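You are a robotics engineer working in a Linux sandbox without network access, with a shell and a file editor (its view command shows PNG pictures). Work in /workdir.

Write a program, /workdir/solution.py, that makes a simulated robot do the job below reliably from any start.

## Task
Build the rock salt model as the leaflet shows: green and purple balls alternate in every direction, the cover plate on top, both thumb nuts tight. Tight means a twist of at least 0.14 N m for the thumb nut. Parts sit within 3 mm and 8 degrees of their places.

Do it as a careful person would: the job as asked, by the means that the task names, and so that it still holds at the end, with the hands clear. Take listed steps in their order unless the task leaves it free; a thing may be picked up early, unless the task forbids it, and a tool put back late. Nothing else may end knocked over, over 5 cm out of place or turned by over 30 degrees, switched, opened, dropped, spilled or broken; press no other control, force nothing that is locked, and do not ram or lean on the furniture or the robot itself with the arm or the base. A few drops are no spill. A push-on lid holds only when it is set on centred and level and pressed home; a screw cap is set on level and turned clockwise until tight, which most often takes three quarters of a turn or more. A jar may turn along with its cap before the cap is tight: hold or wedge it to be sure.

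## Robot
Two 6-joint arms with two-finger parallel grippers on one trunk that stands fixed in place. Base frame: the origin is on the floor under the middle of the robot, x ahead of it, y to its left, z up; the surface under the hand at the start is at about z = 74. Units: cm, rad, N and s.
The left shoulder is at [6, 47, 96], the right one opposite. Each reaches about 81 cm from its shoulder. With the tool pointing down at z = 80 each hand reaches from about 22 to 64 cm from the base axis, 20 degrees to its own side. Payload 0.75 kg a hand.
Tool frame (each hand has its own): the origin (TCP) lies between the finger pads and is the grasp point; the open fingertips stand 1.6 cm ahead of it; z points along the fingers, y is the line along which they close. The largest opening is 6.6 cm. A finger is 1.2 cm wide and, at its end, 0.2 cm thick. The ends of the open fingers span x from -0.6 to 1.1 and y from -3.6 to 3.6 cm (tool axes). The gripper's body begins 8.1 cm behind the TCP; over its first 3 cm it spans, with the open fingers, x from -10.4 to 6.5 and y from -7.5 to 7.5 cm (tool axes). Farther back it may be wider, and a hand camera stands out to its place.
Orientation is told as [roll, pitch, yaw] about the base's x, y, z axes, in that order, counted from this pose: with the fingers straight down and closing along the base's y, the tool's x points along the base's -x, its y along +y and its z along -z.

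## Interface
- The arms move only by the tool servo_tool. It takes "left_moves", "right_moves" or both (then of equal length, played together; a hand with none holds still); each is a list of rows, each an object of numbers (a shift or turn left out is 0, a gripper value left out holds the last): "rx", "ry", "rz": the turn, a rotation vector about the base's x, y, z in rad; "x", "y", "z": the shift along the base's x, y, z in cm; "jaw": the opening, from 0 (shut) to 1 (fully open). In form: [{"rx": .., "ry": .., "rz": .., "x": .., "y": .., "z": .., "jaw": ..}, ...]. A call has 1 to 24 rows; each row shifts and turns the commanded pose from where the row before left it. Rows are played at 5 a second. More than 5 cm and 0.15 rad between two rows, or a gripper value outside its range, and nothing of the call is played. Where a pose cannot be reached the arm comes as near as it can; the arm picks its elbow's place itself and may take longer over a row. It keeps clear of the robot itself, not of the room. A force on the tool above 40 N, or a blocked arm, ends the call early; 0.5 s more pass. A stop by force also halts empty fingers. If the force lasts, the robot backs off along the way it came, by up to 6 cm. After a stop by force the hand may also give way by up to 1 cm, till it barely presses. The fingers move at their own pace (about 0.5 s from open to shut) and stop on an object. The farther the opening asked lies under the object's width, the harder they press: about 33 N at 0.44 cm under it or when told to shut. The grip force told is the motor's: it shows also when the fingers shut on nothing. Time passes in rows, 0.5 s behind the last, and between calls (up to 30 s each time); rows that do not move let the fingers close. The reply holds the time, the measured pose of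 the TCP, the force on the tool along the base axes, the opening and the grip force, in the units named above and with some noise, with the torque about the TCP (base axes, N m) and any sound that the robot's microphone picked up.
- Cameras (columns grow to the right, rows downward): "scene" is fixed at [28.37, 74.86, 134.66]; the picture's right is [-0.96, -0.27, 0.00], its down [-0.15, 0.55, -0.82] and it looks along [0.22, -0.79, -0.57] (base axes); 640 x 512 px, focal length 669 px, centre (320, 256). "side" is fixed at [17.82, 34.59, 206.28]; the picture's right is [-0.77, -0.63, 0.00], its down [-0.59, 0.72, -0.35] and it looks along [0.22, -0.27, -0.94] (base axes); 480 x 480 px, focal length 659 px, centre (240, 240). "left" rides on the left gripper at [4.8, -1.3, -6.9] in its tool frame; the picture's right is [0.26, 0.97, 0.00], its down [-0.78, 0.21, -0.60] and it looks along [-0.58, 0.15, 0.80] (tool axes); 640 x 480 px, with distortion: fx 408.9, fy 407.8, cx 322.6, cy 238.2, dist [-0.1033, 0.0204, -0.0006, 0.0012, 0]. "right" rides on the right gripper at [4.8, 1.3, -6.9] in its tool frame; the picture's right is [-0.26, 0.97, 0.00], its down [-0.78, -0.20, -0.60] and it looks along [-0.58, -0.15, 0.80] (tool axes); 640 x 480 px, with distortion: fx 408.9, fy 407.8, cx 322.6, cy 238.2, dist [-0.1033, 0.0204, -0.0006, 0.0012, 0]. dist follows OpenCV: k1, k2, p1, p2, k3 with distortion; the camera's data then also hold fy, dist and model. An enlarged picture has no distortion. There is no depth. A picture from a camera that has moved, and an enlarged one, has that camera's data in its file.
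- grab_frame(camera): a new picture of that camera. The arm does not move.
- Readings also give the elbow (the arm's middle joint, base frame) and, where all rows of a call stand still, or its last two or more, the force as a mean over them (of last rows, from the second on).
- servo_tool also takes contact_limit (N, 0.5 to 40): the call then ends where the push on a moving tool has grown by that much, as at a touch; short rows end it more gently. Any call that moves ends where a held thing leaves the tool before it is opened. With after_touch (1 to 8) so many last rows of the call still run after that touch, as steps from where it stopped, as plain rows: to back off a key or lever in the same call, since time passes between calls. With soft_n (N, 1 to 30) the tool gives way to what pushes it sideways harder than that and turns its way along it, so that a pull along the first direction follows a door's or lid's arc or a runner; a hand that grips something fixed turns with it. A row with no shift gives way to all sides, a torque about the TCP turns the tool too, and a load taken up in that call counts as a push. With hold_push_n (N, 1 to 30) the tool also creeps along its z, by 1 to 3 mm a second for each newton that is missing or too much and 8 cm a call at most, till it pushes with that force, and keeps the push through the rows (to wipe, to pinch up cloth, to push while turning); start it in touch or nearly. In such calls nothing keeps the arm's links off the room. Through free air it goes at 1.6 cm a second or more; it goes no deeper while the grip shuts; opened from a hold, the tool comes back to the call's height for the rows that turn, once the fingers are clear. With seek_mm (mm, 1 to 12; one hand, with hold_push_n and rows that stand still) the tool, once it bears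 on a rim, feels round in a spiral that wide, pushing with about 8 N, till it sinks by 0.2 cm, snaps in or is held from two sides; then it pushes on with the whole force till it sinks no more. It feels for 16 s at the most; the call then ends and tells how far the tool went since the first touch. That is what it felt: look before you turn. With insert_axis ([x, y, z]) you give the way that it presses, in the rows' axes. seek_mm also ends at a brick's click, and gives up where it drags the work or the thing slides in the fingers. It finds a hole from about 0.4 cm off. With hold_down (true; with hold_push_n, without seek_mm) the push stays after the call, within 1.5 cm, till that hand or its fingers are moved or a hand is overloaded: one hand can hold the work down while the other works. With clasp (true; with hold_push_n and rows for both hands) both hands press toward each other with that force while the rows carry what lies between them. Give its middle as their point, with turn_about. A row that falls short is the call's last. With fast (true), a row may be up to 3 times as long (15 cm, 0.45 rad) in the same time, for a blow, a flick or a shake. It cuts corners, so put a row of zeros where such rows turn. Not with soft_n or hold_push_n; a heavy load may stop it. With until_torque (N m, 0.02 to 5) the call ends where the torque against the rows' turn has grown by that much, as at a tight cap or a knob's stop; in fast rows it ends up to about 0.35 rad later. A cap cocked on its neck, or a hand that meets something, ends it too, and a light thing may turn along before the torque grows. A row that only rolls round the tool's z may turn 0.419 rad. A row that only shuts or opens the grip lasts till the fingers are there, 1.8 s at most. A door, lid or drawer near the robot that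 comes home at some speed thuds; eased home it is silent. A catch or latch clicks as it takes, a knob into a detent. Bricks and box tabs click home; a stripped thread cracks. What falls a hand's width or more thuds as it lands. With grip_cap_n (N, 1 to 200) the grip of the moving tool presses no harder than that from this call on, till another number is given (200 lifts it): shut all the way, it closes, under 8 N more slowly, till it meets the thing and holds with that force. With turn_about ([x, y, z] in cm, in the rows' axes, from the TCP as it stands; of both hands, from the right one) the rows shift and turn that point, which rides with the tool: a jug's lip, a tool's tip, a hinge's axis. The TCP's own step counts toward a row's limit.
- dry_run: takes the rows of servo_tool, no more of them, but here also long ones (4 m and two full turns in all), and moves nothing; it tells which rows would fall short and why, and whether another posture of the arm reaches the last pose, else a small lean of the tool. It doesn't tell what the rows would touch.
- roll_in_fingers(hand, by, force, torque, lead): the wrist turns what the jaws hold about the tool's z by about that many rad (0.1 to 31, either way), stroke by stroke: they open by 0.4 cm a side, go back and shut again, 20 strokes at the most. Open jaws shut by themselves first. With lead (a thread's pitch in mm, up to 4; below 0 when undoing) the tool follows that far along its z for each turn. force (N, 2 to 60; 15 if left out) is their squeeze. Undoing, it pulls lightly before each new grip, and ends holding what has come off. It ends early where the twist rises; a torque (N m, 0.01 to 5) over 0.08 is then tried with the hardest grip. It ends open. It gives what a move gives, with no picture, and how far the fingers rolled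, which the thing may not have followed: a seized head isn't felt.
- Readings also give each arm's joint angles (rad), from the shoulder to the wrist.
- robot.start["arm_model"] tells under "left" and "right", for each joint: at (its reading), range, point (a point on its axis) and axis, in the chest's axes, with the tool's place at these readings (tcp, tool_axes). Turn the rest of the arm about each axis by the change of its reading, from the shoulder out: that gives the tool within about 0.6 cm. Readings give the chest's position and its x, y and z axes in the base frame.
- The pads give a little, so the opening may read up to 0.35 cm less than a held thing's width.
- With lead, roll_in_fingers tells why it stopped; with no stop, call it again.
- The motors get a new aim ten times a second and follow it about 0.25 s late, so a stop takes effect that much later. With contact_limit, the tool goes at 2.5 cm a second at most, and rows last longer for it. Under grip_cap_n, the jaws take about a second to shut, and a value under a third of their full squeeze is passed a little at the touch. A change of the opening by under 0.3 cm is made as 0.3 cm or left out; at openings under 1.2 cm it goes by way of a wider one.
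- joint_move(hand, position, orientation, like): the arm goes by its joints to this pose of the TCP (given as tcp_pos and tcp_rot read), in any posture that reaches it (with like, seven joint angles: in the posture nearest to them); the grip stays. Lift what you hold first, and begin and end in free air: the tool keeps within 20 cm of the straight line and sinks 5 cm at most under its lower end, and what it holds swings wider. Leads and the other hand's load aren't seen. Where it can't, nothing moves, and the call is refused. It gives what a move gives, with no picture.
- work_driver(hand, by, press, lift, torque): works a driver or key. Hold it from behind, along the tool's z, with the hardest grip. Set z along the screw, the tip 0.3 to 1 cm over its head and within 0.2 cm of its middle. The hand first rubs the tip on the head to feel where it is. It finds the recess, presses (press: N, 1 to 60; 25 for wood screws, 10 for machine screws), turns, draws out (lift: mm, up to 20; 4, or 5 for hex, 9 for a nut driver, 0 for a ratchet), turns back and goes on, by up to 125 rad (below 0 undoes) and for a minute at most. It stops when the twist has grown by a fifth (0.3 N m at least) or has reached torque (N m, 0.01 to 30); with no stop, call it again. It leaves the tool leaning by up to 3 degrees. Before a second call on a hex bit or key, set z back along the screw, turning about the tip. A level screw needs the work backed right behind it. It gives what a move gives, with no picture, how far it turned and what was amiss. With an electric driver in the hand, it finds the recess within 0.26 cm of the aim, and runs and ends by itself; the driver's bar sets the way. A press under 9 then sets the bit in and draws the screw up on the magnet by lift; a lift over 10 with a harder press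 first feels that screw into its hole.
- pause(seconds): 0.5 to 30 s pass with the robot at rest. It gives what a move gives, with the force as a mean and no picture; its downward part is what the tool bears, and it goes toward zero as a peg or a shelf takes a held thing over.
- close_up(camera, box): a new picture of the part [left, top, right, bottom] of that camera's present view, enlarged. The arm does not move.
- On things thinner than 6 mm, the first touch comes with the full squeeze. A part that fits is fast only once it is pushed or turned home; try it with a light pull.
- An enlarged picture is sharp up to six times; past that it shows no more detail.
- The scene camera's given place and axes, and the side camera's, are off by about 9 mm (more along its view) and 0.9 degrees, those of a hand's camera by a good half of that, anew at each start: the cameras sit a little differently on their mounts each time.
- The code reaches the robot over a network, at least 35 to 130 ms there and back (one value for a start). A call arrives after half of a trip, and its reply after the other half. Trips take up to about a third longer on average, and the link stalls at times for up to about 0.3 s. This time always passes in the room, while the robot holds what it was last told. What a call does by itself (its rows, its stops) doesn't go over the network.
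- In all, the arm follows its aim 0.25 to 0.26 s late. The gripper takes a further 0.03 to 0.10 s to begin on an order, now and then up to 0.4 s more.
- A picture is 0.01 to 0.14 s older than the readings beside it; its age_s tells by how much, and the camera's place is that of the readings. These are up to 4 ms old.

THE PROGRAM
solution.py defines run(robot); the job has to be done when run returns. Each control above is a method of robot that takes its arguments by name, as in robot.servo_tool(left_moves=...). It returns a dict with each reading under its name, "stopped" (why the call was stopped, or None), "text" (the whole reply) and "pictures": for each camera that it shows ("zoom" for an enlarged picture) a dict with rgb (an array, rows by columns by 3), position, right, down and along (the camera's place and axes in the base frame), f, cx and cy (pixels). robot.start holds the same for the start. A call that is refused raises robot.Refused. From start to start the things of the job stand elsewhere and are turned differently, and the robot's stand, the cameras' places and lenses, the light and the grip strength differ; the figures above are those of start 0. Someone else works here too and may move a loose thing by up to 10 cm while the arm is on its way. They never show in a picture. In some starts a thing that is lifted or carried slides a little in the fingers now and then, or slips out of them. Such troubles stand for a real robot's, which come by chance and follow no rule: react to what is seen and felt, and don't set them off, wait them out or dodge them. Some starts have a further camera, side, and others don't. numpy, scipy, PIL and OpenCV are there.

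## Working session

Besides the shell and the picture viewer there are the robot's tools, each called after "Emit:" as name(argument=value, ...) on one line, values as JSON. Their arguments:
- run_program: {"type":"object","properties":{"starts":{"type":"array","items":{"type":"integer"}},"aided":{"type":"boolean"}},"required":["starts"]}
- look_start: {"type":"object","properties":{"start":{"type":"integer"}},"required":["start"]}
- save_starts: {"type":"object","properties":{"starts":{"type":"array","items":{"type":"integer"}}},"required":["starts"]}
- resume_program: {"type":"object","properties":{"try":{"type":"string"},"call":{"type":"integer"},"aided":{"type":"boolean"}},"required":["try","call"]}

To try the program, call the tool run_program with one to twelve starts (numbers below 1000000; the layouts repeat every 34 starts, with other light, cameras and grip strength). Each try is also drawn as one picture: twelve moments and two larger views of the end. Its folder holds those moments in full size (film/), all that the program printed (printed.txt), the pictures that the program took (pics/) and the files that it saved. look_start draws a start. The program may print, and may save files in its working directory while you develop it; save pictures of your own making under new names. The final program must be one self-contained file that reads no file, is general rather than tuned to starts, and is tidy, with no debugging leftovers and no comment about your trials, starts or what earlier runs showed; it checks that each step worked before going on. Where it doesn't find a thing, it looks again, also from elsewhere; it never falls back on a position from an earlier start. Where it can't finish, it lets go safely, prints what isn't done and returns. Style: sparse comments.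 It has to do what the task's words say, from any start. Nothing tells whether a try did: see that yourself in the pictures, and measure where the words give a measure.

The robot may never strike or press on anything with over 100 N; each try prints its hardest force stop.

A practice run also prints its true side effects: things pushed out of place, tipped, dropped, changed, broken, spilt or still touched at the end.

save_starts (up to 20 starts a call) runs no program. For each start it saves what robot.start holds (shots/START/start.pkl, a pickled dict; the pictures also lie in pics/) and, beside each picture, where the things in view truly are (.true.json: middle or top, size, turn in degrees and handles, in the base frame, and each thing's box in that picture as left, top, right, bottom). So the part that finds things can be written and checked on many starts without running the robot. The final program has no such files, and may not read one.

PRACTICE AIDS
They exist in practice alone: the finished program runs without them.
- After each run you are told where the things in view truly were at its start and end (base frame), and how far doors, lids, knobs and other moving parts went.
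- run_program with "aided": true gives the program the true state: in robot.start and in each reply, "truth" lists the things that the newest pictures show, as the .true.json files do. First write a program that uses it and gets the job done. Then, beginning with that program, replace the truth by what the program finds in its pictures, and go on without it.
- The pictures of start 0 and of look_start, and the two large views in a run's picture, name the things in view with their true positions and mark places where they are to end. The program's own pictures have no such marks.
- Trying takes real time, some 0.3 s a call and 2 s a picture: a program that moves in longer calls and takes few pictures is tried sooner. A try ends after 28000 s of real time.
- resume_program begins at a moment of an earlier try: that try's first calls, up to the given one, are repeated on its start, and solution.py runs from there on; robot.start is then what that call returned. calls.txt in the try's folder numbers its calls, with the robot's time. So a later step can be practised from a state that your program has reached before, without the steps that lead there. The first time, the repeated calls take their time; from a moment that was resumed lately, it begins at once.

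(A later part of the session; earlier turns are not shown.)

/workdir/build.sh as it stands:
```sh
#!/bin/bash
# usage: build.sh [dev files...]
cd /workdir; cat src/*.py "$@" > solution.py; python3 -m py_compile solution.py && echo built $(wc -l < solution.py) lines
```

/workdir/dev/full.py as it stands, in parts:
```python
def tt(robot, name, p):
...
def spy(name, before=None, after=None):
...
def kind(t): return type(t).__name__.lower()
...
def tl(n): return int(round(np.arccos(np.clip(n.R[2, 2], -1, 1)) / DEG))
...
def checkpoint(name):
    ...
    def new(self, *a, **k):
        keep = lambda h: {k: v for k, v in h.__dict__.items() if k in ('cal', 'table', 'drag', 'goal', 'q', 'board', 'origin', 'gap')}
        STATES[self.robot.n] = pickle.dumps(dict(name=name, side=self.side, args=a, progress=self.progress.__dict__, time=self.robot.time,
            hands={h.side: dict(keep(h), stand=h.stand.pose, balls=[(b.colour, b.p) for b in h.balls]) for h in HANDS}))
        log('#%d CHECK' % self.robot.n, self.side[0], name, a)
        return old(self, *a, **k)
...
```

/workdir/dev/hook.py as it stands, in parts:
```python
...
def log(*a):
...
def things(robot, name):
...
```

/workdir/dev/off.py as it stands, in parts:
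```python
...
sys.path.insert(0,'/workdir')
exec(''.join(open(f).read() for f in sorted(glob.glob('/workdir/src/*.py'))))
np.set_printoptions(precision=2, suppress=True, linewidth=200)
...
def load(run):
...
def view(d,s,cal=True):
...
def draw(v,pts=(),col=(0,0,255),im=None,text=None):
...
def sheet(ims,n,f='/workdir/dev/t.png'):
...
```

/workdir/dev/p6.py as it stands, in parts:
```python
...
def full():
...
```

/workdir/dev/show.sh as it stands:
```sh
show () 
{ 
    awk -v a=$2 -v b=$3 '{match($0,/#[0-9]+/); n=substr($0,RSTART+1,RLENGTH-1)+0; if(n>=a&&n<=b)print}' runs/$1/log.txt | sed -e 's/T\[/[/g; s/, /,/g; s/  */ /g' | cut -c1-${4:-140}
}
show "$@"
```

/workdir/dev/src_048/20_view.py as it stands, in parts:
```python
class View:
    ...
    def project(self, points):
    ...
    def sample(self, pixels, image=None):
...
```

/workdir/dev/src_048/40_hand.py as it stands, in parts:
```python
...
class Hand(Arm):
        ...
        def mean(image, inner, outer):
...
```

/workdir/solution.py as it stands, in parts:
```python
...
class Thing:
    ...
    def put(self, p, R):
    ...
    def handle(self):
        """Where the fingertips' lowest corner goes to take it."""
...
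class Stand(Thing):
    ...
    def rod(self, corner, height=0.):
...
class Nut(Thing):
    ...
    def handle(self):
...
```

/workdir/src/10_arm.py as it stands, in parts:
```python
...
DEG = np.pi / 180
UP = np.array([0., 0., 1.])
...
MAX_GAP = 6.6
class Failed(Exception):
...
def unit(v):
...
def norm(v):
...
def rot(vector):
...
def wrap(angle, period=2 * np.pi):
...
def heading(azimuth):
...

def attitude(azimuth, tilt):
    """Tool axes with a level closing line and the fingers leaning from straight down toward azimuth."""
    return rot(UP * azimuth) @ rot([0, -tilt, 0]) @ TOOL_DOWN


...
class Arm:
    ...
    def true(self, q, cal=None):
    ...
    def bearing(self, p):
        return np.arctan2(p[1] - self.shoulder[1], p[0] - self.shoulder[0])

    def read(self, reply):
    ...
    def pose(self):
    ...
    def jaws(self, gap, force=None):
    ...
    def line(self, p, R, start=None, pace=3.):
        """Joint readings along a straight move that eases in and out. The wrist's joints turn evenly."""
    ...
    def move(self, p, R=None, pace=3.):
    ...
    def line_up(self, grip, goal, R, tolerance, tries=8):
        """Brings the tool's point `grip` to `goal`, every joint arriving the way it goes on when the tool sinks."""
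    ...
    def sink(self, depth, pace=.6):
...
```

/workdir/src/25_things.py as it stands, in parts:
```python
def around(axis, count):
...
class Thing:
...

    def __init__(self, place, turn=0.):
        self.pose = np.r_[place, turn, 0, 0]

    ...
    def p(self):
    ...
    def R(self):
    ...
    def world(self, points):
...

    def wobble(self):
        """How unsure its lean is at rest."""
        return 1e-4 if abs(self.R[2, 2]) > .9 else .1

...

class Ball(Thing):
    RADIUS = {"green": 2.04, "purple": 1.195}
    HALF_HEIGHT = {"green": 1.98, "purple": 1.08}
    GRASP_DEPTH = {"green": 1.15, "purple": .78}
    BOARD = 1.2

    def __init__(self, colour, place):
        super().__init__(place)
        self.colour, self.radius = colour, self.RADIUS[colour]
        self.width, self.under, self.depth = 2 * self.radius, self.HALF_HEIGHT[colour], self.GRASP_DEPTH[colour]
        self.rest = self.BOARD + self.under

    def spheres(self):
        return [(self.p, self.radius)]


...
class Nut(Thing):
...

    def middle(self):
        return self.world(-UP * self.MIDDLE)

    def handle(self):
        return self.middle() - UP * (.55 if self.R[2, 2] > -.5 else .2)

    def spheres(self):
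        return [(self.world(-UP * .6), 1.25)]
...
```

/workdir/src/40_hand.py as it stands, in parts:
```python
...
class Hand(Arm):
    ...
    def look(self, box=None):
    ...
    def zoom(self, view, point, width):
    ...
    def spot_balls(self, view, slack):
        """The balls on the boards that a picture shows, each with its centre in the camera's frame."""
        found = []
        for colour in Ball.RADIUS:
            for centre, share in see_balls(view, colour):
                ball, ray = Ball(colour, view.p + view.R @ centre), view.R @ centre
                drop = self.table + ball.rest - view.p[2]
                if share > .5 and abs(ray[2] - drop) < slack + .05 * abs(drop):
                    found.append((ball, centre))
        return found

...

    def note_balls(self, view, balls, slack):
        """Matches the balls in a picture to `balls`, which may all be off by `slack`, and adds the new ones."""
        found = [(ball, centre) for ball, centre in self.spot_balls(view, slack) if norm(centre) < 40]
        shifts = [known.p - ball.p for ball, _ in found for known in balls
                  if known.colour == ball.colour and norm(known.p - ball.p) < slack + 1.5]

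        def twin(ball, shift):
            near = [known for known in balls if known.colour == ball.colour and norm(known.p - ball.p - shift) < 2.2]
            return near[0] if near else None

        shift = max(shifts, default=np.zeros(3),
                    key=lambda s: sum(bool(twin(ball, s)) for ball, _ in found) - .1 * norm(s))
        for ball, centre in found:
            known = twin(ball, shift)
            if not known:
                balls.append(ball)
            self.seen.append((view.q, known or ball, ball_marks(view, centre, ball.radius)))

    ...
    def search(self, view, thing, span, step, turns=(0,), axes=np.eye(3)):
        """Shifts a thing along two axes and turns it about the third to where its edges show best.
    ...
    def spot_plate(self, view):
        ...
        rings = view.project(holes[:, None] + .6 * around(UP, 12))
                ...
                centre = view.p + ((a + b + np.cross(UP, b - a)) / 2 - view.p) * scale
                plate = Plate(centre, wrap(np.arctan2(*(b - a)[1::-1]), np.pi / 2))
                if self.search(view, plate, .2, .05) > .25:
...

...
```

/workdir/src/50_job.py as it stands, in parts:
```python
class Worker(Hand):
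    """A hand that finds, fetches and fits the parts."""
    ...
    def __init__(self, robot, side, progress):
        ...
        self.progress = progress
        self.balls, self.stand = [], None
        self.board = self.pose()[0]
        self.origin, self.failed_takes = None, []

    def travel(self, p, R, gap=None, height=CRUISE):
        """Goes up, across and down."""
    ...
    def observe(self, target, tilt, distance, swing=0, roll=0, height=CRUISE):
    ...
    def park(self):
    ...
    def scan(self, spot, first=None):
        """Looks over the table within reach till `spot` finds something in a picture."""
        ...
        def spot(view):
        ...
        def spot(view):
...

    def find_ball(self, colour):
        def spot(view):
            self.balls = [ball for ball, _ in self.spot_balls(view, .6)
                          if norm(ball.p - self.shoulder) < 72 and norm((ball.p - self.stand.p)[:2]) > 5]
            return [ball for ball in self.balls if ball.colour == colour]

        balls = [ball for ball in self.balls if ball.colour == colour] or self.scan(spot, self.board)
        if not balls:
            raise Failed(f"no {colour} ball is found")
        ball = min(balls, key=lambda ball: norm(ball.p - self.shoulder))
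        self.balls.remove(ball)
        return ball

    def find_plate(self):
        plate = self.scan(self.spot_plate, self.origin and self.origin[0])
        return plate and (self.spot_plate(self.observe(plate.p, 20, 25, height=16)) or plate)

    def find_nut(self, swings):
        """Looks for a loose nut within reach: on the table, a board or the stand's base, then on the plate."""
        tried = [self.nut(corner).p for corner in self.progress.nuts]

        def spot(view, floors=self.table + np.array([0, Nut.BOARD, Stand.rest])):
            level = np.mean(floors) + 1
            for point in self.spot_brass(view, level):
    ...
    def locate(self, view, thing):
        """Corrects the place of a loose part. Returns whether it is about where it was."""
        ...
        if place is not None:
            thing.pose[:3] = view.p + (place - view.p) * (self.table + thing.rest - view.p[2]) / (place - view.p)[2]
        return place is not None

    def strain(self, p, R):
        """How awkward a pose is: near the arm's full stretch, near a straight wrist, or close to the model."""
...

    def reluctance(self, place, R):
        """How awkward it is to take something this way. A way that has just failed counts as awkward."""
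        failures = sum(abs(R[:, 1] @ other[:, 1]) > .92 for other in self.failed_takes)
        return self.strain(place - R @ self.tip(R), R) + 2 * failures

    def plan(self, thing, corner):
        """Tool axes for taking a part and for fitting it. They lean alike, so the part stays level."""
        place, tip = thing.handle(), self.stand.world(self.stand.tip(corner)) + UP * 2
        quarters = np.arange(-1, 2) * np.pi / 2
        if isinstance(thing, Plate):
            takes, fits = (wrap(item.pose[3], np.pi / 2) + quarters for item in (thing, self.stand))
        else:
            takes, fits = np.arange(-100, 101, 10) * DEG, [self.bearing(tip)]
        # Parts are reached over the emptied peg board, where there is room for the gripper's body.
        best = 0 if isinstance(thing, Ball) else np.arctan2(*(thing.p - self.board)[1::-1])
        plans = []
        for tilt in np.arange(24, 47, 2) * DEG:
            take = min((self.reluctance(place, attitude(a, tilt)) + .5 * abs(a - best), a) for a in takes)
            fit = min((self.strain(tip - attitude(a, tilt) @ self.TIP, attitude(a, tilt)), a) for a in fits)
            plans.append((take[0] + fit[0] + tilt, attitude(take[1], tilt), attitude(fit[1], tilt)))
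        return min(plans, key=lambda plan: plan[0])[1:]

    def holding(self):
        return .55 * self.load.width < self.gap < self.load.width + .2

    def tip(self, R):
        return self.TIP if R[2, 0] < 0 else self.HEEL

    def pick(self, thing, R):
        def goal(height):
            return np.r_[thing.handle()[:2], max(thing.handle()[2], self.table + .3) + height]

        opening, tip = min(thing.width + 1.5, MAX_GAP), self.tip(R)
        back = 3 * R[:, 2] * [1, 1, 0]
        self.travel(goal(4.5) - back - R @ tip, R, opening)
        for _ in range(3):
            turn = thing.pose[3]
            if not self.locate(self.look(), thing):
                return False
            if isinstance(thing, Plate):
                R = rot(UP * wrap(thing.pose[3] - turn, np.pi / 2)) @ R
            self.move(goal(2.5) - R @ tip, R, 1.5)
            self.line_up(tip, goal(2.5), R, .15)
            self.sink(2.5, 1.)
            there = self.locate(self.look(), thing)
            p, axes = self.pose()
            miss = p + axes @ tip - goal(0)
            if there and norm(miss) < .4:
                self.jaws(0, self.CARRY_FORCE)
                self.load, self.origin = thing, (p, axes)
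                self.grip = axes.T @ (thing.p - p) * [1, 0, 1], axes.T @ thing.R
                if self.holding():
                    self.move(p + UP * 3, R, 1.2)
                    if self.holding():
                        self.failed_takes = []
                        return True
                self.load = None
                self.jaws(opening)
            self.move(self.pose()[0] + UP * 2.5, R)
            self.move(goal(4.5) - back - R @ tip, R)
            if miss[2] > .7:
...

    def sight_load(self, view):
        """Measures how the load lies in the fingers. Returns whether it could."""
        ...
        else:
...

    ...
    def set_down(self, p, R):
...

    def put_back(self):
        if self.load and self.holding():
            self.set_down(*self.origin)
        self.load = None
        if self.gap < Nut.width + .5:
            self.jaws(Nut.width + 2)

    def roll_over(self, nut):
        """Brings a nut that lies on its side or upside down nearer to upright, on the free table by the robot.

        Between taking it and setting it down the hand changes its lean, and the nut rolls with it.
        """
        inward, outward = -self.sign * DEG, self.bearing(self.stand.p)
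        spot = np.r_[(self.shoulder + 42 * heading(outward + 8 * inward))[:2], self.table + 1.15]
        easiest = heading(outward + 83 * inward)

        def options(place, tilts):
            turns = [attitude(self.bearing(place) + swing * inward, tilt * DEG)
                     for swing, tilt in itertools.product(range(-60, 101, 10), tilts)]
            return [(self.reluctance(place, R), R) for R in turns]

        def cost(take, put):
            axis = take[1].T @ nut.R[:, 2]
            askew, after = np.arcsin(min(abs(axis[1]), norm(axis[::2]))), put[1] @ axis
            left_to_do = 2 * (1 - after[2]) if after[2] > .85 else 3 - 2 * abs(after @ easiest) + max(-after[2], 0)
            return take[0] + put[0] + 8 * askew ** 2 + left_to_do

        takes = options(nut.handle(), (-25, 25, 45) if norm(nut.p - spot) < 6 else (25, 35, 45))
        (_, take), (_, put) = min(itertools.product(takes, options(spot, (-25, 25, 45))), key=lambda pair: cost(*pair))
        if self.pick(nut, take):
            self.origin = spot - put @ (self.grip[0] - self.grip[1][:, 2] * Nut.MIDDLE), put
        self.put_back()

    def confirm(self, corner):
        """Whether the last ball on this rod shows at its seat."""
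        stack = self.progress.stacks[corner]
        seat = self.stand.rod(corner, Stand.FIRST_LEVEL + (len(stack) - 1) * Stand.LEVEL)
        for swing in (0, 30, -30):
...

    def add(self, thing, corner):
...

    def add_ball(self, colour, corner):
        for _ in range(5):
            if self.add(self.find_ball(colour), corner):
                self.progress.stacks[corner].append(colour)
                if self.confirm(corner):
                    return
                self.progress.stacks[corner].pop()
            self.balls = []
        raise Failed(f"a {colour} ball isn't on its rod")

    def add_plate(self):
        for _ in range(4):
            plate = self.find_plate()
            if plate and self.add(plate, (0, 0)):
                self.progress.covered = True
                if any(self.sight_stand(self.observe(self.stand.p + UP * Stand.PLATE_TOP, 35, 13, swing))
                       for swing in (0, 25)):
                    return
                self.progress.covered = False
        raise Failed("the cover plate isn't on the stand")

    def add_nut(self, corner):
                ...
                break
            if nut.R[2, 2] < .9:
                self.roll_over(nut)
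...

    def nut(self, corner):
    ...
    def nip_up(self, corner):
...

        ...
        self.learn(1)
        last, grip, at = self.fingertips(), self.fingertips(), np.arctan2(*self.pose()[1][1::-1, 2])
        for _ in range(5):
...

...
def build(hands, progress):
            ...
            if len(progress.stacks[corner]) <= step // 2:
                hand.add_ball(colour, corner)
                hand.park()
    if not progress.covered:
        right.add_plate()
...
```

```bash
cd /workdir; dev/show.sh 051_start410 78 125 125 | head -24; dev/show.sh 051_start405 410 432 125; grep -n "^13[5-9] " runs/051_start407/calls.txt | cut -c1-200;  python3 - <<'E'
import glob,re
# balls whose tilt in the hand or on the board was unusual
for f in sorted(glob.glob('/workdir/runs/0[45][01 89]_*/log.txt')):
    col=None;mx=0
    for l in open(f):
        m=re.match(r'\s*#(\d+) . plan (\w+)',l)
        if m: col=m[2]
        m=re.search(r'#(\d+) . (locate|sight_load) .* t(\d+)$',l)
        if m and col in('green','purple') and int(m[3])>mx: mx=int(m[3]);n=m[1];c=col
    if mx>7: print(f[14:26],mx,n,c)
E
```

```text
 #79 l sight_stand True q 0.82 [52.33 1.39 75.72 0.01]
 #79 l confirm True
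#80 CHECK r add_ball ('purple',(1,-1))
 #80 r plan purple (1,-1) [ 49.28 -28.49 76.41] (0,36) (43,36)
 #82 r locate True [ 49.37 -28.42 76.39] [48.4,-28.1,76.3] y-75 t0
 #86 r locate True [ 49.56 -28.45 76.39] [48.4,-28.1,76.3] y-75 t0
 #89 r locate True [ 49.32 -28.47 76.39] [48.4,-28.1,76.3] y-75 t0
 #93 r locate True [ 49.56 -28.45 76.39] [48.4,-28.1,76.3] y-75 t0
 #96 r locate True [ 49.33 -28.45 76.39] [48.4,-28.1,76.3] y-75 t0
 #100 r locate True [ 49.61 -28.45 76.39] [48.4,-28.1,76.3] y-75 t0
 #102 r pick False (0,36) gap 3.89
#102 r scan 
 #104 r plan purple (1,-1) [ 49.4 -28.49 76.24] (-29,34) (43,34)
 #106 r locate True [ 49.31 -28.49 76.39] [48.4,-28.1,76.3] y-75 t0
 #110 r locate True [ 49.46 -28.57 76.39] [48.4,-28.1,76.3] y-75 t0
 #112 r pick True (-29,34) gap 2.29
 #114 r sight_load True grip [ 0.45 -0.01 0.8 ] lean [-0.33 1.92] q 0.88 gap 2.29 at [ 1.72 -1.89 13. ] [53.3,-0.9,88.6] y-2 
 #114 r sight_stand True q 0.88 [52.48 0.66 75.77 0. ]
 #118 r sight_load True grip [ 0.46 -0. 0.8 ] lean [0.06 0.2 ] q 0.88 gap 2.29 at [ 1.69 -1.6 12.94] [53.2,-0.6,88.5] y-2 t0
 #118 r sight_stand True q 0.85 [52.49 0.65 75.75 -0. ]
 #120 r sight_load True grip [ 0.45 -0.01 0.79] lean [0.14 0.07] q 0.85 gap 2.29 at [ 1.72 -1.59 11.38] [53.2,-0.6,86.9] y-3 
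 #123 r thread True
 #125 r sight_stand True q 0.81 [52.5 0.65 75.72 -0.01]
 #125 r confirm True
 #411 r locate True [ 66.47 -11.84 76.34] [65.6,-10.9,75.5] y86 t0
 #415 r locate True [ 66.49 -11.75 76.42] [65.6,-10.9,75.5] y86 t0
 #417 r pick True (20,44) gap 1.98
 #418 STOP stopped in row 6 (right hand): the held thing left the tool; the commanded pose is now the measured one
 #419 r sight_load False grip [-0.09 0. 0.81] lean [-0.02 0.16] q 0.88 gap 0.00 at [ 14.55 -11.88 13.85] [66.1,-12.2,75.5] y6
 #419 r thread False
#420 r scan 
 #425 r spot_nut (array([ 65.41,-24.51, 75.96]),0,-126) [64.7,-23.7,75.5] y86 t0
 #425 r plan nut (1,1) [ 65.41 -24.51 76.46] (-10,39) (45,39)
 #427 r locate True [ 65.46 -24.51 76.44] [64.7,-23.7,75.5] y86 t0
 #431 r locate True [ 65.5 -24.5 76.45] [64.7,-23.7,75.5] y86 t0
135:135 194.6 s grab_frame
136:136 195.9 s servo_tool
137:137 198.8 s servo_tool
138:138 200.0 s servo_tool
139:139 201.1 s servo_tool
048_start211 11 73 purple
048_start213 12 199 purple
048_start228 8 185 purple
049_start302 15 90 purple
049_start308 8 195 purple
049_start314 13 171 purple
049_start329 10 225 green
050_start314 14 99 purple
050_start320 8 74 purple
051_start400 30 311 purple
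051_start403 9 197 purple
051_start404 14 100 purple
051_start405 13 67 purple
051_start407 68 268 green
051_start410 10 120 purple
```

```bash
cd /workdir; dev/show.sh 051_start400 295 325 145; dev/show.sh 049_start302 80 100 145; dev/show.sh 051_start404 88 104 145
```

```text
 #295 r locate True [ 53.52 -17.55 76.12] [53.2,-17.5,76.3] y-63 t0
 #299 r locate True [ 53.55 -17.54 76.12] [53.2,-17.5,76.3] y-63 t0
 #301 r pick True (0,34) gap 2.24
 #303 r sight_load True grip [ 0.27 -0. 0.74] lean [0.97 1.23] q 0.76 gap 2.24 at [ 2.14 -1.46 13.75] [53.8,-0.3,89.3] y-18 t2
 #303 r sight_stand True q 0.92 [51.78 0.97 75.56 0.01]
 #307 r sight_load True grip [ 0.27 -0. 0.75] lean [ 0.29 -0.2 ] q 0.92 gap 2.24 at [ 1.69 -1.72 13.06] [53.3,-0.6,88.6] y-18 t1
 #307 r sight_stand True q 0.93 [51.75 0.94 75.61 0. ]
 #309 r sight_load True grip [ 0.27 -0. 0.74] lean [ 0.73 -0.5 ] q 0.93 gap 2.24 at [ 1.79 -1.46 12.12] [53.3,-0.4,87.7] y-18 t6
 #311 r sight_load True grip [ 0.26 -0. 0.69] lean [ 1.28 -0.82] q 0.93 gap 2.24 at [ 1.87 -1.41 11.53] [53.4,-0.3,87.1] y-20 t30
 #314 r thread True
 #316 r sight_stand True q 0.80 [51.83 1.01 75.55 -0. ]
 #316 r confirm True
#317 CHECK l add_ball ('green',(1,1))
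 #317 l plan green (1,1) [61.62 27.37 77.23] (0,29) (-43,29)
 #319 l locate True [61.47 27.42 77.25] [61.4,27.5,77.2] y-121 t0
 #323 l locate True [61.52 27.42 77.25] [61.4,27.5,77.2] y-121 t0
 #325 l pick True (0,29) gap 3.88
#80 CHECK r add_ball ('purple',(1,-1))
 #80 r plan purple ball (1,-1) [ 39.63 -26.79 76.3 ] (0,34) (42,34)
 #82 r locate True [ 39.6 -26.8 76.3] [39.3,-25.4,76.3] y-73 t0
 #86 r locate True [ 39.54 -26.73 76.3 ] [39.3,-25.4,76.3] y-73 t0
 #88 r pick True [-0.01 -0.13 -0.1 ] gap 2.24
 #90 r sight_load True grip [ 0.25 -0.01 0.89] lean [0.4 1.22] q 0.00 gap 2.24 at [ 2.13 -1.37 12.45] [53.6,-0.3,88.1] y-30 t15
 #90 r sight_stand True q 0.92 [52.51 -0.75 75.72 -0.03]
 #95 r sight_load True grip [ 0.24 -0.01 0.89] lean [-0.3 -0.41] q 0.92 gap 2.24 at [ 1.79 -1.74 12.94] [53.3,-0.7,88.6] y-30 t14
 #95 r sight_stand True q 0.90 [52.5 -0.76 75.72 -0.03]
 #97 r sight_load True grip [ 0.25 -0.01 0.88] lean [ 0.05 -0.25] q 0.90 gap 2.24 at [ 1.78 -1.77 11.3 ] [53.3,-0.8,87.0] y-30 t14
 #100 r thread (True,array([ 0.1 ,-0.09,-1. ]))
 #88 r locate True [ 39.36 -26.89 76.31] [39.3,-25.4,76.3] y-73 t0
 #91 r locate True [ 39.38 -26.93 76.31] [39.3,-25.4,76.3] y-73 t0
 #96 r locate True [ 39.32 -26.89 76.31] [39.3,-25.4,76.3] y-73 t0
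 #98 r pick True (0,34) gap 2.24
 #100 r sight_load True grip [ 0.06 -0.01 0.93] lean [-0.36 1.4 ] q 0.81 gap 2.24 at [ 1.63 -1.45 12.4 ] [53.2,-0.4,88.0] y-31 t14
 #100 r sight_stand True q 0.95 [52.42 -0.84 75.71 -0.02]
```

```bash
cd /workdir; cat > dev/q11.py <<'E'
exec(open('/workdir/dev/off.py').read())
ims=[]
for run,ns in (('051_start407',(135,141,143,145,154,186,209,211,220)),):
    d=load(run)
    for s in d['shots']:
        if s['n'] in ns:
            v=view(d,s); ims.append(cv2.resize(draw(v,text=str(s['n'])),None,fx=.65,fy=.65))
sheet(ims,3)
E
python3 dev/q11.py
```

```text
(no output)
```

View /workdir/dev/t.png

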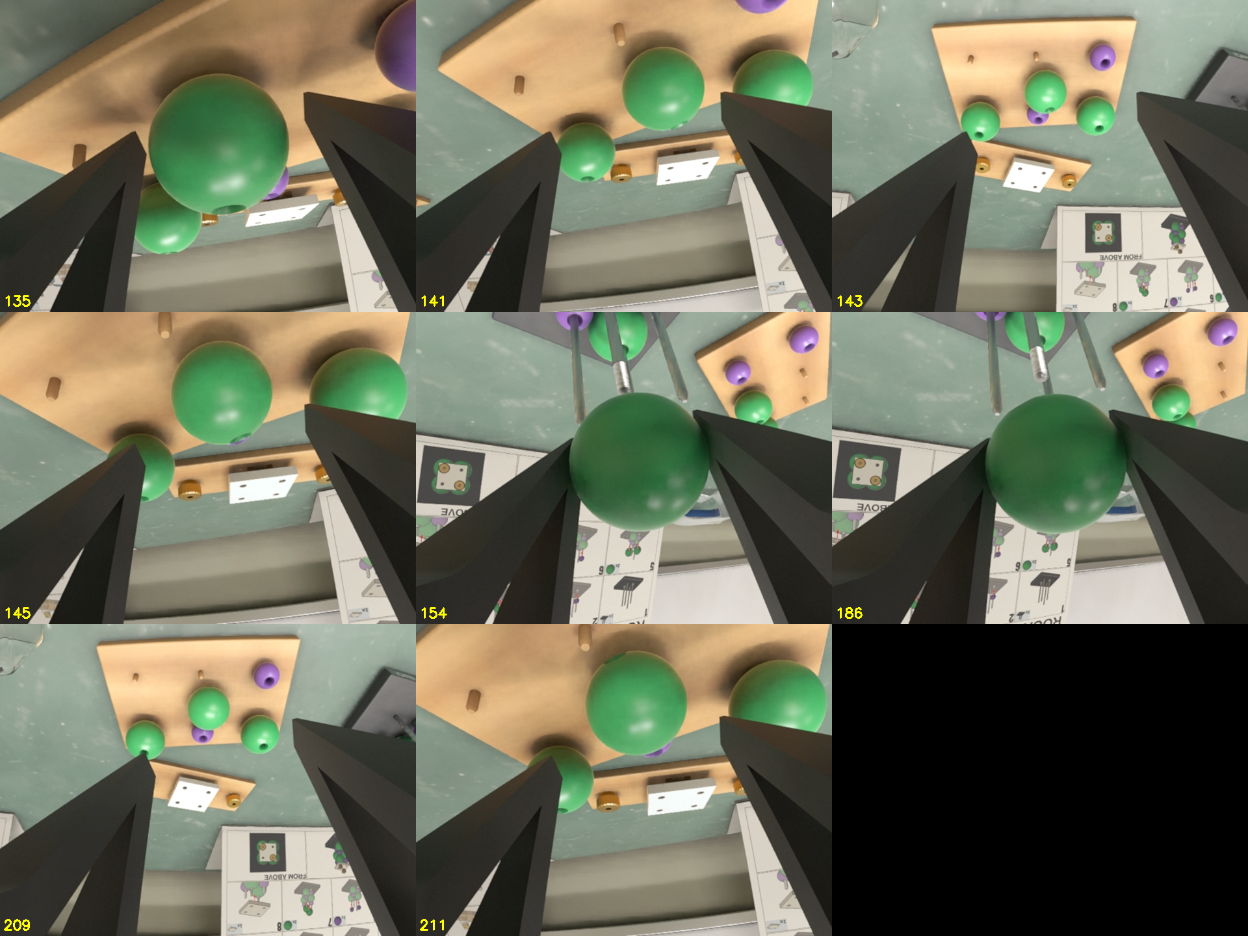

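```bash
cd /workdir; cat > dev/q13.py <<'E'
import json,glob,numpy as np,cv2
im=np.full((1100,900,3),255,np.uint8); names={}
P=lambda p:(np.stack([450-p[...,1]*9,1000-p[...,0]*10],-1)).astype(np.int32)
for d in glob.glob('shots/*/'):
    seen=set()
    for f in glob.glob(d+'pics/*.true.json'):
        t=json.load(open(f)); t=t['things'] if isinstance(t,dict) else t
        for x in t:
            c=x.get('centre') or x.get('top'); k=(x['name'],tuple(c))
            if k in seen or 'ball' in x['name']: continue
            seen.add(k); names.setdefault(x['name'],[]).append((c,x.get('size')))
            s=np.array(x['size'][:2])/2; a=np.radians(x.get('yaw',0)); R=np.array([[np.cos(a),-np.sin(a)],[np.sin(a),np.cos(a)]])
            q=np.array([[1,1],[-1,1],[-1,-1],[1,-1]])*s@R.T+c[:2]
            cv2.polylines(im,[P(q)],True,(0,100,200) if 'board' in x['name'] else (200,0,0),1)
for n,v in names.items(): print(n,len(v),v[0])
for x in range(0,100,10): cv2.line(im,(0,1000-x*10),(900,1000-x*10),(220,220,220)); cv2.putText(im,str(x),(2,1000-x*10),0,.5,0)
for y in range(-40,50,10): cv2.line(im,(450-y*9,0),(450-y*9,1100),(220,220,220)); cv2.putText(im,str(y),(450-y*9,880),0,.5,0)
cv2.imwrite('dev/t.png',im[200:900])
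E
python3 dev/q13.py | cut -c1-150
```

```text
cover plate 34 ([65.2, -17.9, 76.0], [5.6, 5.6, 0.8])
thumb nut 68 ([65.9, -11.6, 75.5], [2.1, 2.1, 1.4])
wash bottle 12 ([47.5, -40.0, 78.2], [5.0, 5.0, 8.4])
peg board 17 ([45.8, 18.2, 75.1], [18.0, 12.0, 2.3])
lattice stand 5 ([51.5, 1.0, 80.9], [12.0, 12.0, 13.8])
```

View /workdir/dev/t.png

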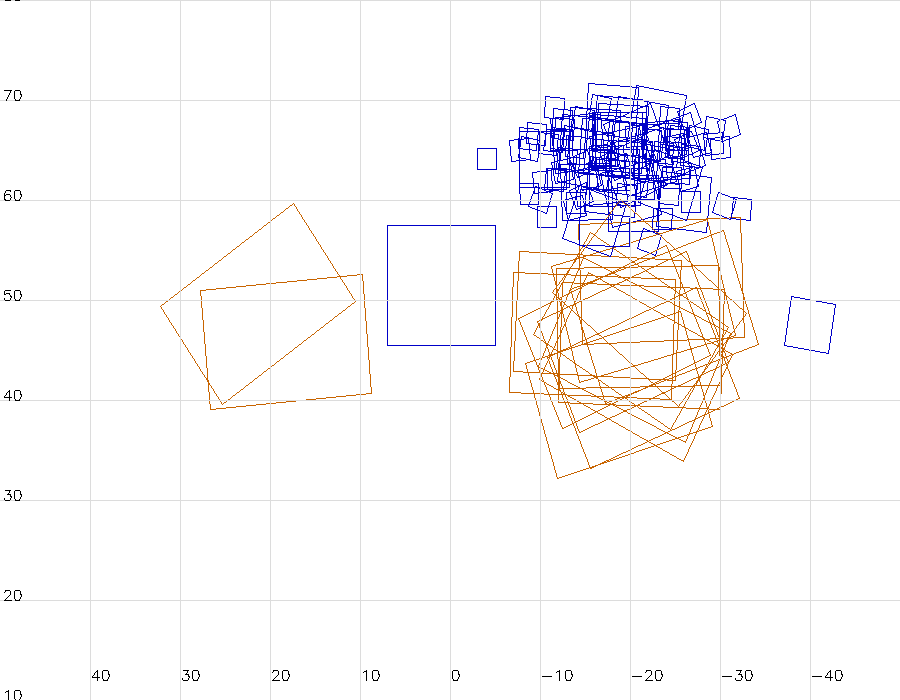

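```bash
cd /workdir; rm -rf dev/src_051; cp -r src dev/src_051; python3 - <<'E'
def rep(a,b):
    global s
    assert s.count(a)==1,(s.count(a),a)
    s=s.replace(a,b)
s=open('src/25_things.py').read()
rep('''    def __init__(self, place, turn=0.):
''','''    MIDDLE = 0.

    def __init__(self, place, turn=0.):
''')
rep('''    def middle(self):
        return self.world(-UP * self.MIDDLE)

''','')
rep('''    def wobble(self):''','''    def middle(self):
        return self.world(-UP * self.MIDDLE)

    def upright(self):
        return self.R[2, 2] > .92

    def wobble(self):''')
rep('''class Ball(Thing):
''','''class Ball(Thing):
    """Its place is its centre, and its axis is its bore."""

''')
open('src/25_things.py','w').write(s)

s=open('src/40_hand.py').read()
rep('''    def note_balls(self''','''    def spot_bore(self, view, ball):
        """Turns a ball to where its bore shows as a dark spot. Returns whether it does."""
        toward = unit(view.p - ball.p)
        ways = np.concatenate([np.cos(a) * toward + np.sin(a) * around(toward, 120) for a in np.arange(0, 70, 2) * DEG])
        first = unit(np.cross(ways, [.1, 1, 0]))
        turns = np.arange(12)[:, None, None] * 30 * DEG
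        spokes = np.cos(turns) * first + np.sin(turns) * np.cross(ways, first)

        def shade(height, radius):
            return np.log(view.sample(view.project(ball.p + height * ways + radius * spokes)).sum(-1) + 30)

        score = np.percentile(shade(np.sqrt(ball.radius ** 2 - .4), .63), 25, 0) - shade(ball.under - .2, .17).mean(0)
        bore = ways[score.argmax()] * np.sign(ways[score.argmax(), 2])
        if score.max() > .3:
            ball.pose[4:] = unit(np.cross(UP, bore))[:2] * np.arccos(bore[2])
        return score.max() > .3

    def note_balls(self''')
open('src/40_hand.py','w').write(s)
E
cat > dev/boretest.py <<'E'
exec(open('/workdir/dev/off.py').read().replace("open(f).read()","open(f).read().replace('return score.max() > .3','return score.max()').replace('if score.max() > .3:','if 1:')"))
res=[]
for run in sys.argv[1:]:
    d=load(run)
    for s in d['shots']:
        if s['tag'] not in ('survey','scan') or s['pic']['f']>500: continue
        if s['n']<6 or 28<s['n']<35: continue
        v=view(d,s); h=d['hands'][s['side']]
        for b,c in h.spot_balls(v,1):
            if norm(c)>32: continue
            sc=h.spot_bore(v,b); res.append((b.colour=='green',np.arccos(unit(v.p-b.p)[2])/DEG,sc,norm(b.pose[4:])/DEG,s['n']))
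r=np.array(res)
for g in (0,1):
    for lo,hi in((0,30),(30,45),(45,55),(55,65),(65,75),(75,90)):
        x=r[(r[:,0]==g)&(r[:,1]>=lo)&(r[:,1]<hi)]
        if len(x):
            ok=x[:,3]<15
            print(g,lo,len(x),'right',ok.sum(),np.percentile(x[ok,2],[0,10,50]) if ok.any() else '','err',np.percentile(x[ok,3],[50,90]) if ok.any() else '','wrong scores',np.sort(x[~ok,2])[-5:])
E
python3 dev/boretest.py 051_start40{0,1,2,3,4,5,6,8}
```

```text
0 0 33 right 33 [0.97 1.04 1.16] err [3.52 5.19] wrong scores []
0 30 75 right 75 [0.85 0.94 1.09] err [2.85 4.82] wrong scores []
0 45 87 right 87 [0.37 0.64 0.88] err [7.25 9.14] wrong scores []
0 55 17 right 17 [0.22 0.43 0.54] err [ 8.67 10.31] wrong scores []
1 0 21 right 20 [1.04 1.26 1.42] err [2.11 2.97] wrong scores [0.18]
1 30 78 right 69 [0.47 0.96 1.12] err [1.83 3.56] wrong scores [0.16 0.17 0.18 0.19 0.72]
1 45 59 right 56 [0.4  0.73 0.95] err [4.07 5.94] wrong scores [0.08 0.1  0.14]
1 55 74 right 67 [0.23 0.48 0.65] err [6.79 8.76] wrong scores [0.11 0.12 0.12 0.21 0.42]
```

```bash
cd /workdir; for dd in .05 .35; do sed "s/.replace('if score/.replace('ball.under - .2','ball.under - $dd').replace('if score/" dev/boretest.py > dev/bt2.py; echo $dd; python3 dev/bt2.py 051_start40{0,1,2,3} | cut -c1-90; done
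```

```text
.05
0 0 17 right 17 [1.03 1.04 1.15] err [4.97 7.17] wrong scores []
0 30 39 right 39 [0.79 0.94 1.06] err [6.94 8.94] wrong scores []
0 45 40 right 39 [0.58 0.73 0.87] err [4.27 6.85] wrong scores [0.73]
0 55 10 right 10 [0.52 0.55 0.68] err [3.75 4.64] wrong scores []
1 0 11 right 10 [1.19 1.27 1.46] err [4.1  4.99] wrong scores [0.2]
1 30 42 right 39 [0.81 0.97 1.08] err [3.91 4.93] wrong scores [0.11 0.25 0.69]
1 45 32 right 29 [0.75 0.77 0.92] err [2.91 3.94] wrong scores [0.13 0.16 0.2 ]
1 55 29 right 29 [0.33 0.58 0.68] err [2.1  3.86] wrong scores []
.35
0 0 17 right 17 [1.04 1.05 1.2 ] err [4.19 8.02] wrong scores []
0 30 39 right 39 [0.84 1.   1.13] err [ 6.3  11.96] wrong scores []
0 45 40 right 13 [0.07 0.13 0.33] err [14.09 14.75] wrong scores [0.93 0.97 0.99 1.01 1.02
0 55 10 right 3 [-0.12 -0.1  -0.05] err [ 8.3  12.43] wrong scores [-0.1  -0.02  0.18  0.1
1 0 11 right 10 [1.18 1.27 1.47] err [0.99 1.59] wrong scores [0.09]
1 30 42 right 40 [0.19 0.98 1.14] err [4.21 6.43] wrong scores [0.07 0.57]
1 45 32 right 23 [0.57 0.67 0.86] err [10.61 14.72] wrong scores [0.77 0.78 0.8  0.82 0.99
1 55 29 right 13 [0.14 0.2  0.29] err [11.5  12.64] wrong scores [0.07 0.08 0.08 0.08 0.09
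```

```bash
cd /workdir; python3 - <<'E'
def rep(a,b):
    global s
    assert s.count(a)==1,(s.count(a),a)
    s=s.replace(a,b)
def between(a,b,new):
    global s
    i=s.index(a); j=s.index(b,i); s=s[:i]+new+s[j:]
s=open('src/40_hand.py').read()
rep('''        score = np.percentile(shade(np.sqrt(ball.radius ** 2 - .4), .63), 25, 0) - shade(ball.under - .2, .17).mean(0)
        bore = ways[score.argmax()] * np.sign(ways[score.argmax(), 2])
        if score.max() > .3:
            ball.pose[4:] = unit(np.cross(UP, bore))[:2] * np.arccos(bore[2])
        return score.max() > .3
''','''        score = np.percentile(shade(np.sqrt(ball.radius ** 2 - .4), .63), 25, 0) - shade(ball.under - .13, .17).mean(0)
        if score.max() < .45:
            return False
        bore = ways[score.argmax()] * np.sign(ways[score.argmax(), 2])
        ball.pose[4:] = unit(np.cross(UP, bore))[:2] * np.arccos(bore[2]) * (bore[2] < .99)
        return True
''')
rep('''"""The balls on the boards that''','''"""The loose balls that''')
open('src/40_hand.py','w').write(s)

s=open('src/10_arm.py').read()
rep('''def attitude(azimuth, tilt):''','''def azimuth_of(v):
    return np.arctan2(v[1], v[0])


def attitude(azimuth, tilt):''')
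rep("return np.arctan2(p[1] - self.shoulder[1], p[0] - self.shoulder[0])","return azimuth_of(p - self.shoulder)")
open('src/10_arm.py','w').write(s)
s=open('src/40_hand.py').read()
rep("wrap(np.arctan2(*(b - a)[1::-1]), np.pi / 2)","wrap(azimuth_of(b - a), np.pi / 2)")
open('src/40_hand.py','w').write(s)

s=open('src/50_job.py').read()
rep("np.arctan2(*self.pose()[1][1::-1, 2])","azimuth_of(self.pose()[1][:, 2])")
rep('''        self.balls, self.stand = [], None
''','''        self.balls, self.disturbed, self.stand = [], False, None
''')
between("    def find_ball(","    def find_plate(",'''    def find_ball(self, colour):
        """The nearest ball of a colour. Once one has gone astray, each is looked for anew, and so is its bore."""
        def spot(view):
            self.balls = [ball for ball, _ in self.spot_balls(view, 1)
                          if norm((ball.p - self.shoulder)[:2]) < 74 and norm((ball.p - self.stand.p)[:2]) > 4]
            return [ball for ball in self.balls if ball.colour == colour]

        balls = [ball for ball in self.balls if ball.colour == colour and not self.disturbed]
        balls = balls or self.scan(spot, self.origin[0] if self.origin else self.board)
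        if not balls:
            return None
        ball = min(balls, key=lambda ball: norm(ball.p - self.shoulder))
        self.balls.remove(ball)
        if self.disturbed:
            # A bore that shows from none of these places leans away from the robot.
            ball.pose[4:] = np.cross(UP, heading(self.bearing(ball.p)))[:2] * 45 * DEG
            for swing, tilt in (0, 0), (50, 35), (-50, 35), (0, 35):
                view = self.observe(ball.p, tilt, 25, swing, height=16)
                if self.locate(view, ball) and self.spot_bore(self.zoom(view, ball.p, 200), ball):
                    break
        return ball

''')
rep('''            thing.pose[:3] = view.p + (place - view.p) * (self.table + thing.rest - view.p[2]) / (place - view.p)[2]
''','''            level = self.table + min(thing.rest, thing.under, key=lambda height: abs(self.table + height - place[2]))
            thing.pose[:3] = view.p + (place - view.p) * (level - view.p[2]) / (place - view.p)[2]
''')
between("    def reluctance(","    def holding(",'''    def reluctance(self, place, R):
        """How awkward it is to bring the fingertips to a place: among other balls, or in a way that has failed."""
        p = place - R @ self.tip(R)
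        bumps = sum(norm(self.BODY @ R.T + p - ball.p).min() < ball.radius + 1.5 for ball in self.balls)
        failures = sum(abs(R[:, 1] @ other[:, 1]) > .92 for other in self.failed_takes)
        return self.strain(p, R) + 2 * (bumps + failures)

    def plan(self, thing, corner):
        """Tool axes for taking a part, and for fitting it so that it is level."""
        tip = self.stand.world(self.stand.tip(corner)) + UP * 2
        quarters = np.arange(-1, 2) * np.pi / 2
        if isinstance(thing, Plate):
            takes, fits = (wrap(item.pose[3], np.pi / 2) + quarters for item in (thing, self.stand))
        else:
            takes, fits = np.arange(-100, 101, 10) * DEG, [self.bearing(tip)]
        # The plate and the nuts are reached over the emptied peg board, where there is room for the gripper's body.
        best = 0 if isinstance(thing, Ball) else azimuth_of(thing.p - self.board)
        plans = []
        for azimuth, tilt in itertools.product(takes, np.arange(24, 47, 2) * DEG):
            take = attitude(azimuth, tilt)
            level = rot(-np.r_[thing.pose[4:], 0]) @ take
            lean = np.arccos(-level[2, 2])
            cost = self.reluctance(thing.handle(), take) + .5 * abs(azimuth - best)
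            cost += lean + 10 * abs(lean - np.clip(lean, 24 * DEG, 46 * DEG)) + 20 * level[2, 1] ** 2
            for fit in [rot(UP * (turn - azimuth_of(level[:, 2]))) @ level for turn in fits]:
                plans.append((cost + self.strain(tip - fit @ self.TIP, fit), take, fit))
        return min(plans, key=lambda plan: plan[0])[1:]

''')
between("    def pick(","    def sight_load(",'''    def pick(self, thing, R):
        """Takes a part and lifts it clear. Returns whether that worked."""
        def goal(height):
            return np.r_[thing.handle()[:2], max(thing.handle()[2], self.table + .3) + height]

        opening, tip, turn = min(thing.width + 1.5, MAX_GAP), self.tip(R), thing.pose[3]
        self.travel(goal(4.5) - 3 * R[:, 2] * [1, 1, 0] - R @ tip, R, opening)
        if not self.locate(self.look(), thing):
            return False
        if isinstance(thing, Plate):
            R = rot(UP * wrap(thing.pose[3] - turn, np.pi / 2)) @ R
        for _ in range(3):
            self.move(goal(2.5) - R @ tip, R, 1.5)
            self.line_up(tip, goal(2.5), R, .15)
            self.sink(2.5, 1.)
            there = self.locate(self.look(), thing)
            p, axes = self.pose()
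            miss = p + axes @ tip - goal(0)
            if there and norm(miss) < .4:
                self.jaws(0, self.CARRY_FORCE)
                self.load, self.origin, self.failed_takes = thing, (p, axes), []
                self.grip = axes.T @ (thing.p - p) * [1, 0, 1], axes.T @ thing.R
                if self.holding():
                    self.move(p + UP * 3, R, 1.2)
                return self.holding()
            self.move(p + UP * 2.5, R, 1.5)
            if not there or miss[2] > .7:
                break
        self.failed_takes.append(R)
        return False

''')
between("    def put_back(","    def confirm(",'''    def put_back(self):
        if self.load and self.holding():
            self.set_down(*self.origin)
        if self.load:
            self.jaws(self.load.width + 1.5)
        self.load = None

    def roll_over(self, thing):
        """Brings a ball or a nut that has tumbled nearer to upright, on the free table by the robot.

        Between taking it and setting it down the hand changes its lean, and the part rolls with it.
        """
        inward, outward = -self.sign * DEG, self.bearing(self.stand.p)
        spot = np.r_[(self.shoulder + 45 * heading(outward + 13 * inward))[:2], self.table + thing.width / 2 + .1]
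        easiest = heading(outward + 83 * inward)

        def options(place, tilts):
            turns = [attitude(self.bearing(place) + swing * inward, tilt * DEG)
                     for swing, tilt in itertools.product(range(-60, 101, 10), tilts)]
            return [(self.reluctance(place, R), R) for R in turns]

        def cost(take, put):
            axis = take[1].T @ thing.R[:, 2]
            askew, after = np.arcsin(min(abs(axis[1]), norm(axis[::2]))), put[1] @ axis
            if isinstance(thing, Ball):
                return take[0] + put[0] + 3 * norm(np.cross(after, UP))
            left_to_do = 2 * (1 - after[2]) if after[2] > .85 else 3 - 2 * abs(after @ easiest) + max(-after[2], 0)
            return take[0] + put[0] + 8 * askew ** 2 + left_to_do

        takes = options(thing.handle(), (-25, 25, 45) if norm(thing.p - spot) < 6 else (25, 35, 45))
        puts = options(spot, (-25, -10, 5, 25, 45))
        (_, take), (_, put) = min(itertools.product(takes, puts), key=lambda pair: cost(*pair))
        if self.pick(thing, take):
            self.origin = spot - put @ (self.grip[0] - self.grip[1][:, 2] * thing.MIDDLE), put
        self.put_back()

''')
between("    def add_ball(","    def add_plate(",'''    def add_ball(self, colour, corner):
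        """Returns whether this hand found a ball and set it on the rod."""
        for _ in range(10):
            ball = self.find_ball(colour)
            if not ball:
                break
            if not ball.upright():
                self.roll_over(ball)
            elif self.add(ball, corner):
                self.progress.stacks[corner].append(colour)
                if self.confirm(corner):
                    self.park()
                    return True
                self.progress.stacks[corner].pop()
            self.disturbed = True
        self.park()
        return False

''')
rep("            if nut.R[2, 2] < .9:","            if not nut.upright():")
rep('''                hand.add_ball(colour, corner)
                hand.park()
''','''                other = right if hand is left else left
                if not (hand.add_ball(colour, corner) or other.add_ball(colour, corner)):
                    raise Failed(f"no {colour} ball can be found within reach and set on its rod")
''')
open('src/50_job.py','w').write(s)
E
./build.sh; awk 'length>120' solution.py; cat dev/resume.py dev/mkres.py
```

```text
built 1612 lines

import base64
def prepare(hands):
    for h in hands:
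        if h.side not in ST['hands']: continue
        st = dict(ST['hands'][h.side]); pose = st.pop('stand'); balls = st.pop('balls')
        h.stand = Stand(pose[:3], pose[3], h.progress); h.balls = [Ball(c, p) for c, p in balls]
        h.read(NOW); h.goal = h.q
        h.__dict__.update(st)
    hands[0].progress.__dict__.update(ST['progress'])
_run2 = run
def run(robot):
    global ST, NOW
    saved = pickle.loads(base64.b64decode(SAVED)); NOW = robot.start
    ST = saved[min(saved, key=lambda t: abs(t - NOW['time_s']))]
    class Shell:
        start = dict(ST['start'], pictures={c: dict(p, rgb=np.zeros((4, 4, 3))) for c, p in ST['pics'].items()})
        def __getattr__(s, name): return getattr(robot, name)
    Tap.first = ST['n']
    _run2(Shell())
# usage: mkres.py RUN:CALL ...  -> dev/st.py ; build with dev/hook.py dev/full.py dev/st.py dev/resume.py
import sys,pickle,re,base64,numpy as np
out={}
for arg in sys.argv[1:]:
    run,n,*m=arg.split(':');n=int(n)
    d=pickle.load(open(f'/workdir/runs/{run}/shots.pkl','rb'))
    if 'states' in d:
        st=pickle.loads(d['states'][int(m[0]) if m else n])
        if m:
            for side,h in st['hands'].items():
                for k in ('q','goal','drag','gap'): h.pop(k)
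    else:
        log=open(f'/workdir/runs/{run}/log.txt').read().split('\n');hands={}
        log=[l for l in log if (m:=re.match(r'\s*#(\d+)',l)) and int(m.group(1))<=n]
        for side in ('left','right'):
            s=[s for s in d['shots'] if s['side']==side and s['n']<=n][-1]
            l=[x for x in log if side[0]+' sight_stand True' in x][-1]
            p=[float(x) for x in l.split('[')[-1].strip(']\n ').split()]
            hands[side]=dict(cal=s['cal'],table=s['table'],stand=np.r_[p,0,0],balls=[],board=np.array([47,20 if side=='left' else -20,77.]))
        stacks={c:(['green','purple','green'] if c[0]==c[1] else ['purple','green','purple']) for c in [(1,1),(-1,-1),(-1,1),(1,-1)]}
        st=dict(progress=dict(stacks=stacks,covered=True),hands=hands)
    t=float(open(f'/workdir/runs/{run}/calls.txt').read().split('\n')[n-1].split()[1])
    out[t]=dict(st,n=n,start={k:v for k,v in d['start'].items() if k not in('truth','text')},pics={c:d['pics'][c] for c in('left','right')})
open('/workdir/dev/st.py','w').write('\n\nSAVED = %r\n'%base64.b64encode(pickle.dumps(out)))
```

```bash
cd /workdir; cat > dev/e32.py <<'E'

# deliberate ball drops
_pick2 = Worker.pick
DROPPED = set()
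def truth_balls(robot):
    robot.grab_frame(camera='scene')
    return [(t['name'][0], t['centre'], t['tilt']) for t in things(robot, 'ball') if t['tilt'] > 3 and t['centre'][2] < 77.5 or t['centre'][2] < 76.1]
def pick(s, thing, R):
    r = _pick2(s, thing, R)
    rng = np.random.default_rng(int(abs(s.cal[3]) * 1e7) % 1000)
    key = (s.side, getattr(thing, 'colour', None))
    if r and key not in DROPPED and key[1] == ('green', 'purple')[int(rng.integers(2))] and not globals().get('ST'):
        DROPPED.add(key)
        s.move(s.pose()[0] + np.r_[rng.uniform(-.7, .7, 2), rng.uniform(0, 5)], R)
        s.jaws(6.6); s.robot.pause(seconds=3); s.move(s.pose()[0] + UP * 5, R)
        log('#%d DROP' % s.robot.n, key, truth_balls(s.robot))
        return False
    return r
Worker.pick = pick
def stop(s): raise Failed('end of test')
Worker.add_plate = stop
E
cat >> dev/full.py <<'E'
spy('spot_bore', after=lambda s, r, v, b: '%s %s lean %d to %d %s' % (r, b.p, tl(b), azimuth_of(b.R[:, 2]) / DEG, tt(s.robot, 'ball', b.p)))
spy('roll_over', lambda s, t: kind(t))
E
sed -i "s/'board', 'origin', 'gap')/'board', 'origin', 'gap', 'disturbed')/" dev/full.py
./build.sh dev/hook.py dev/full.py dev/e32.py
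```

```text
built 1740 lines
```

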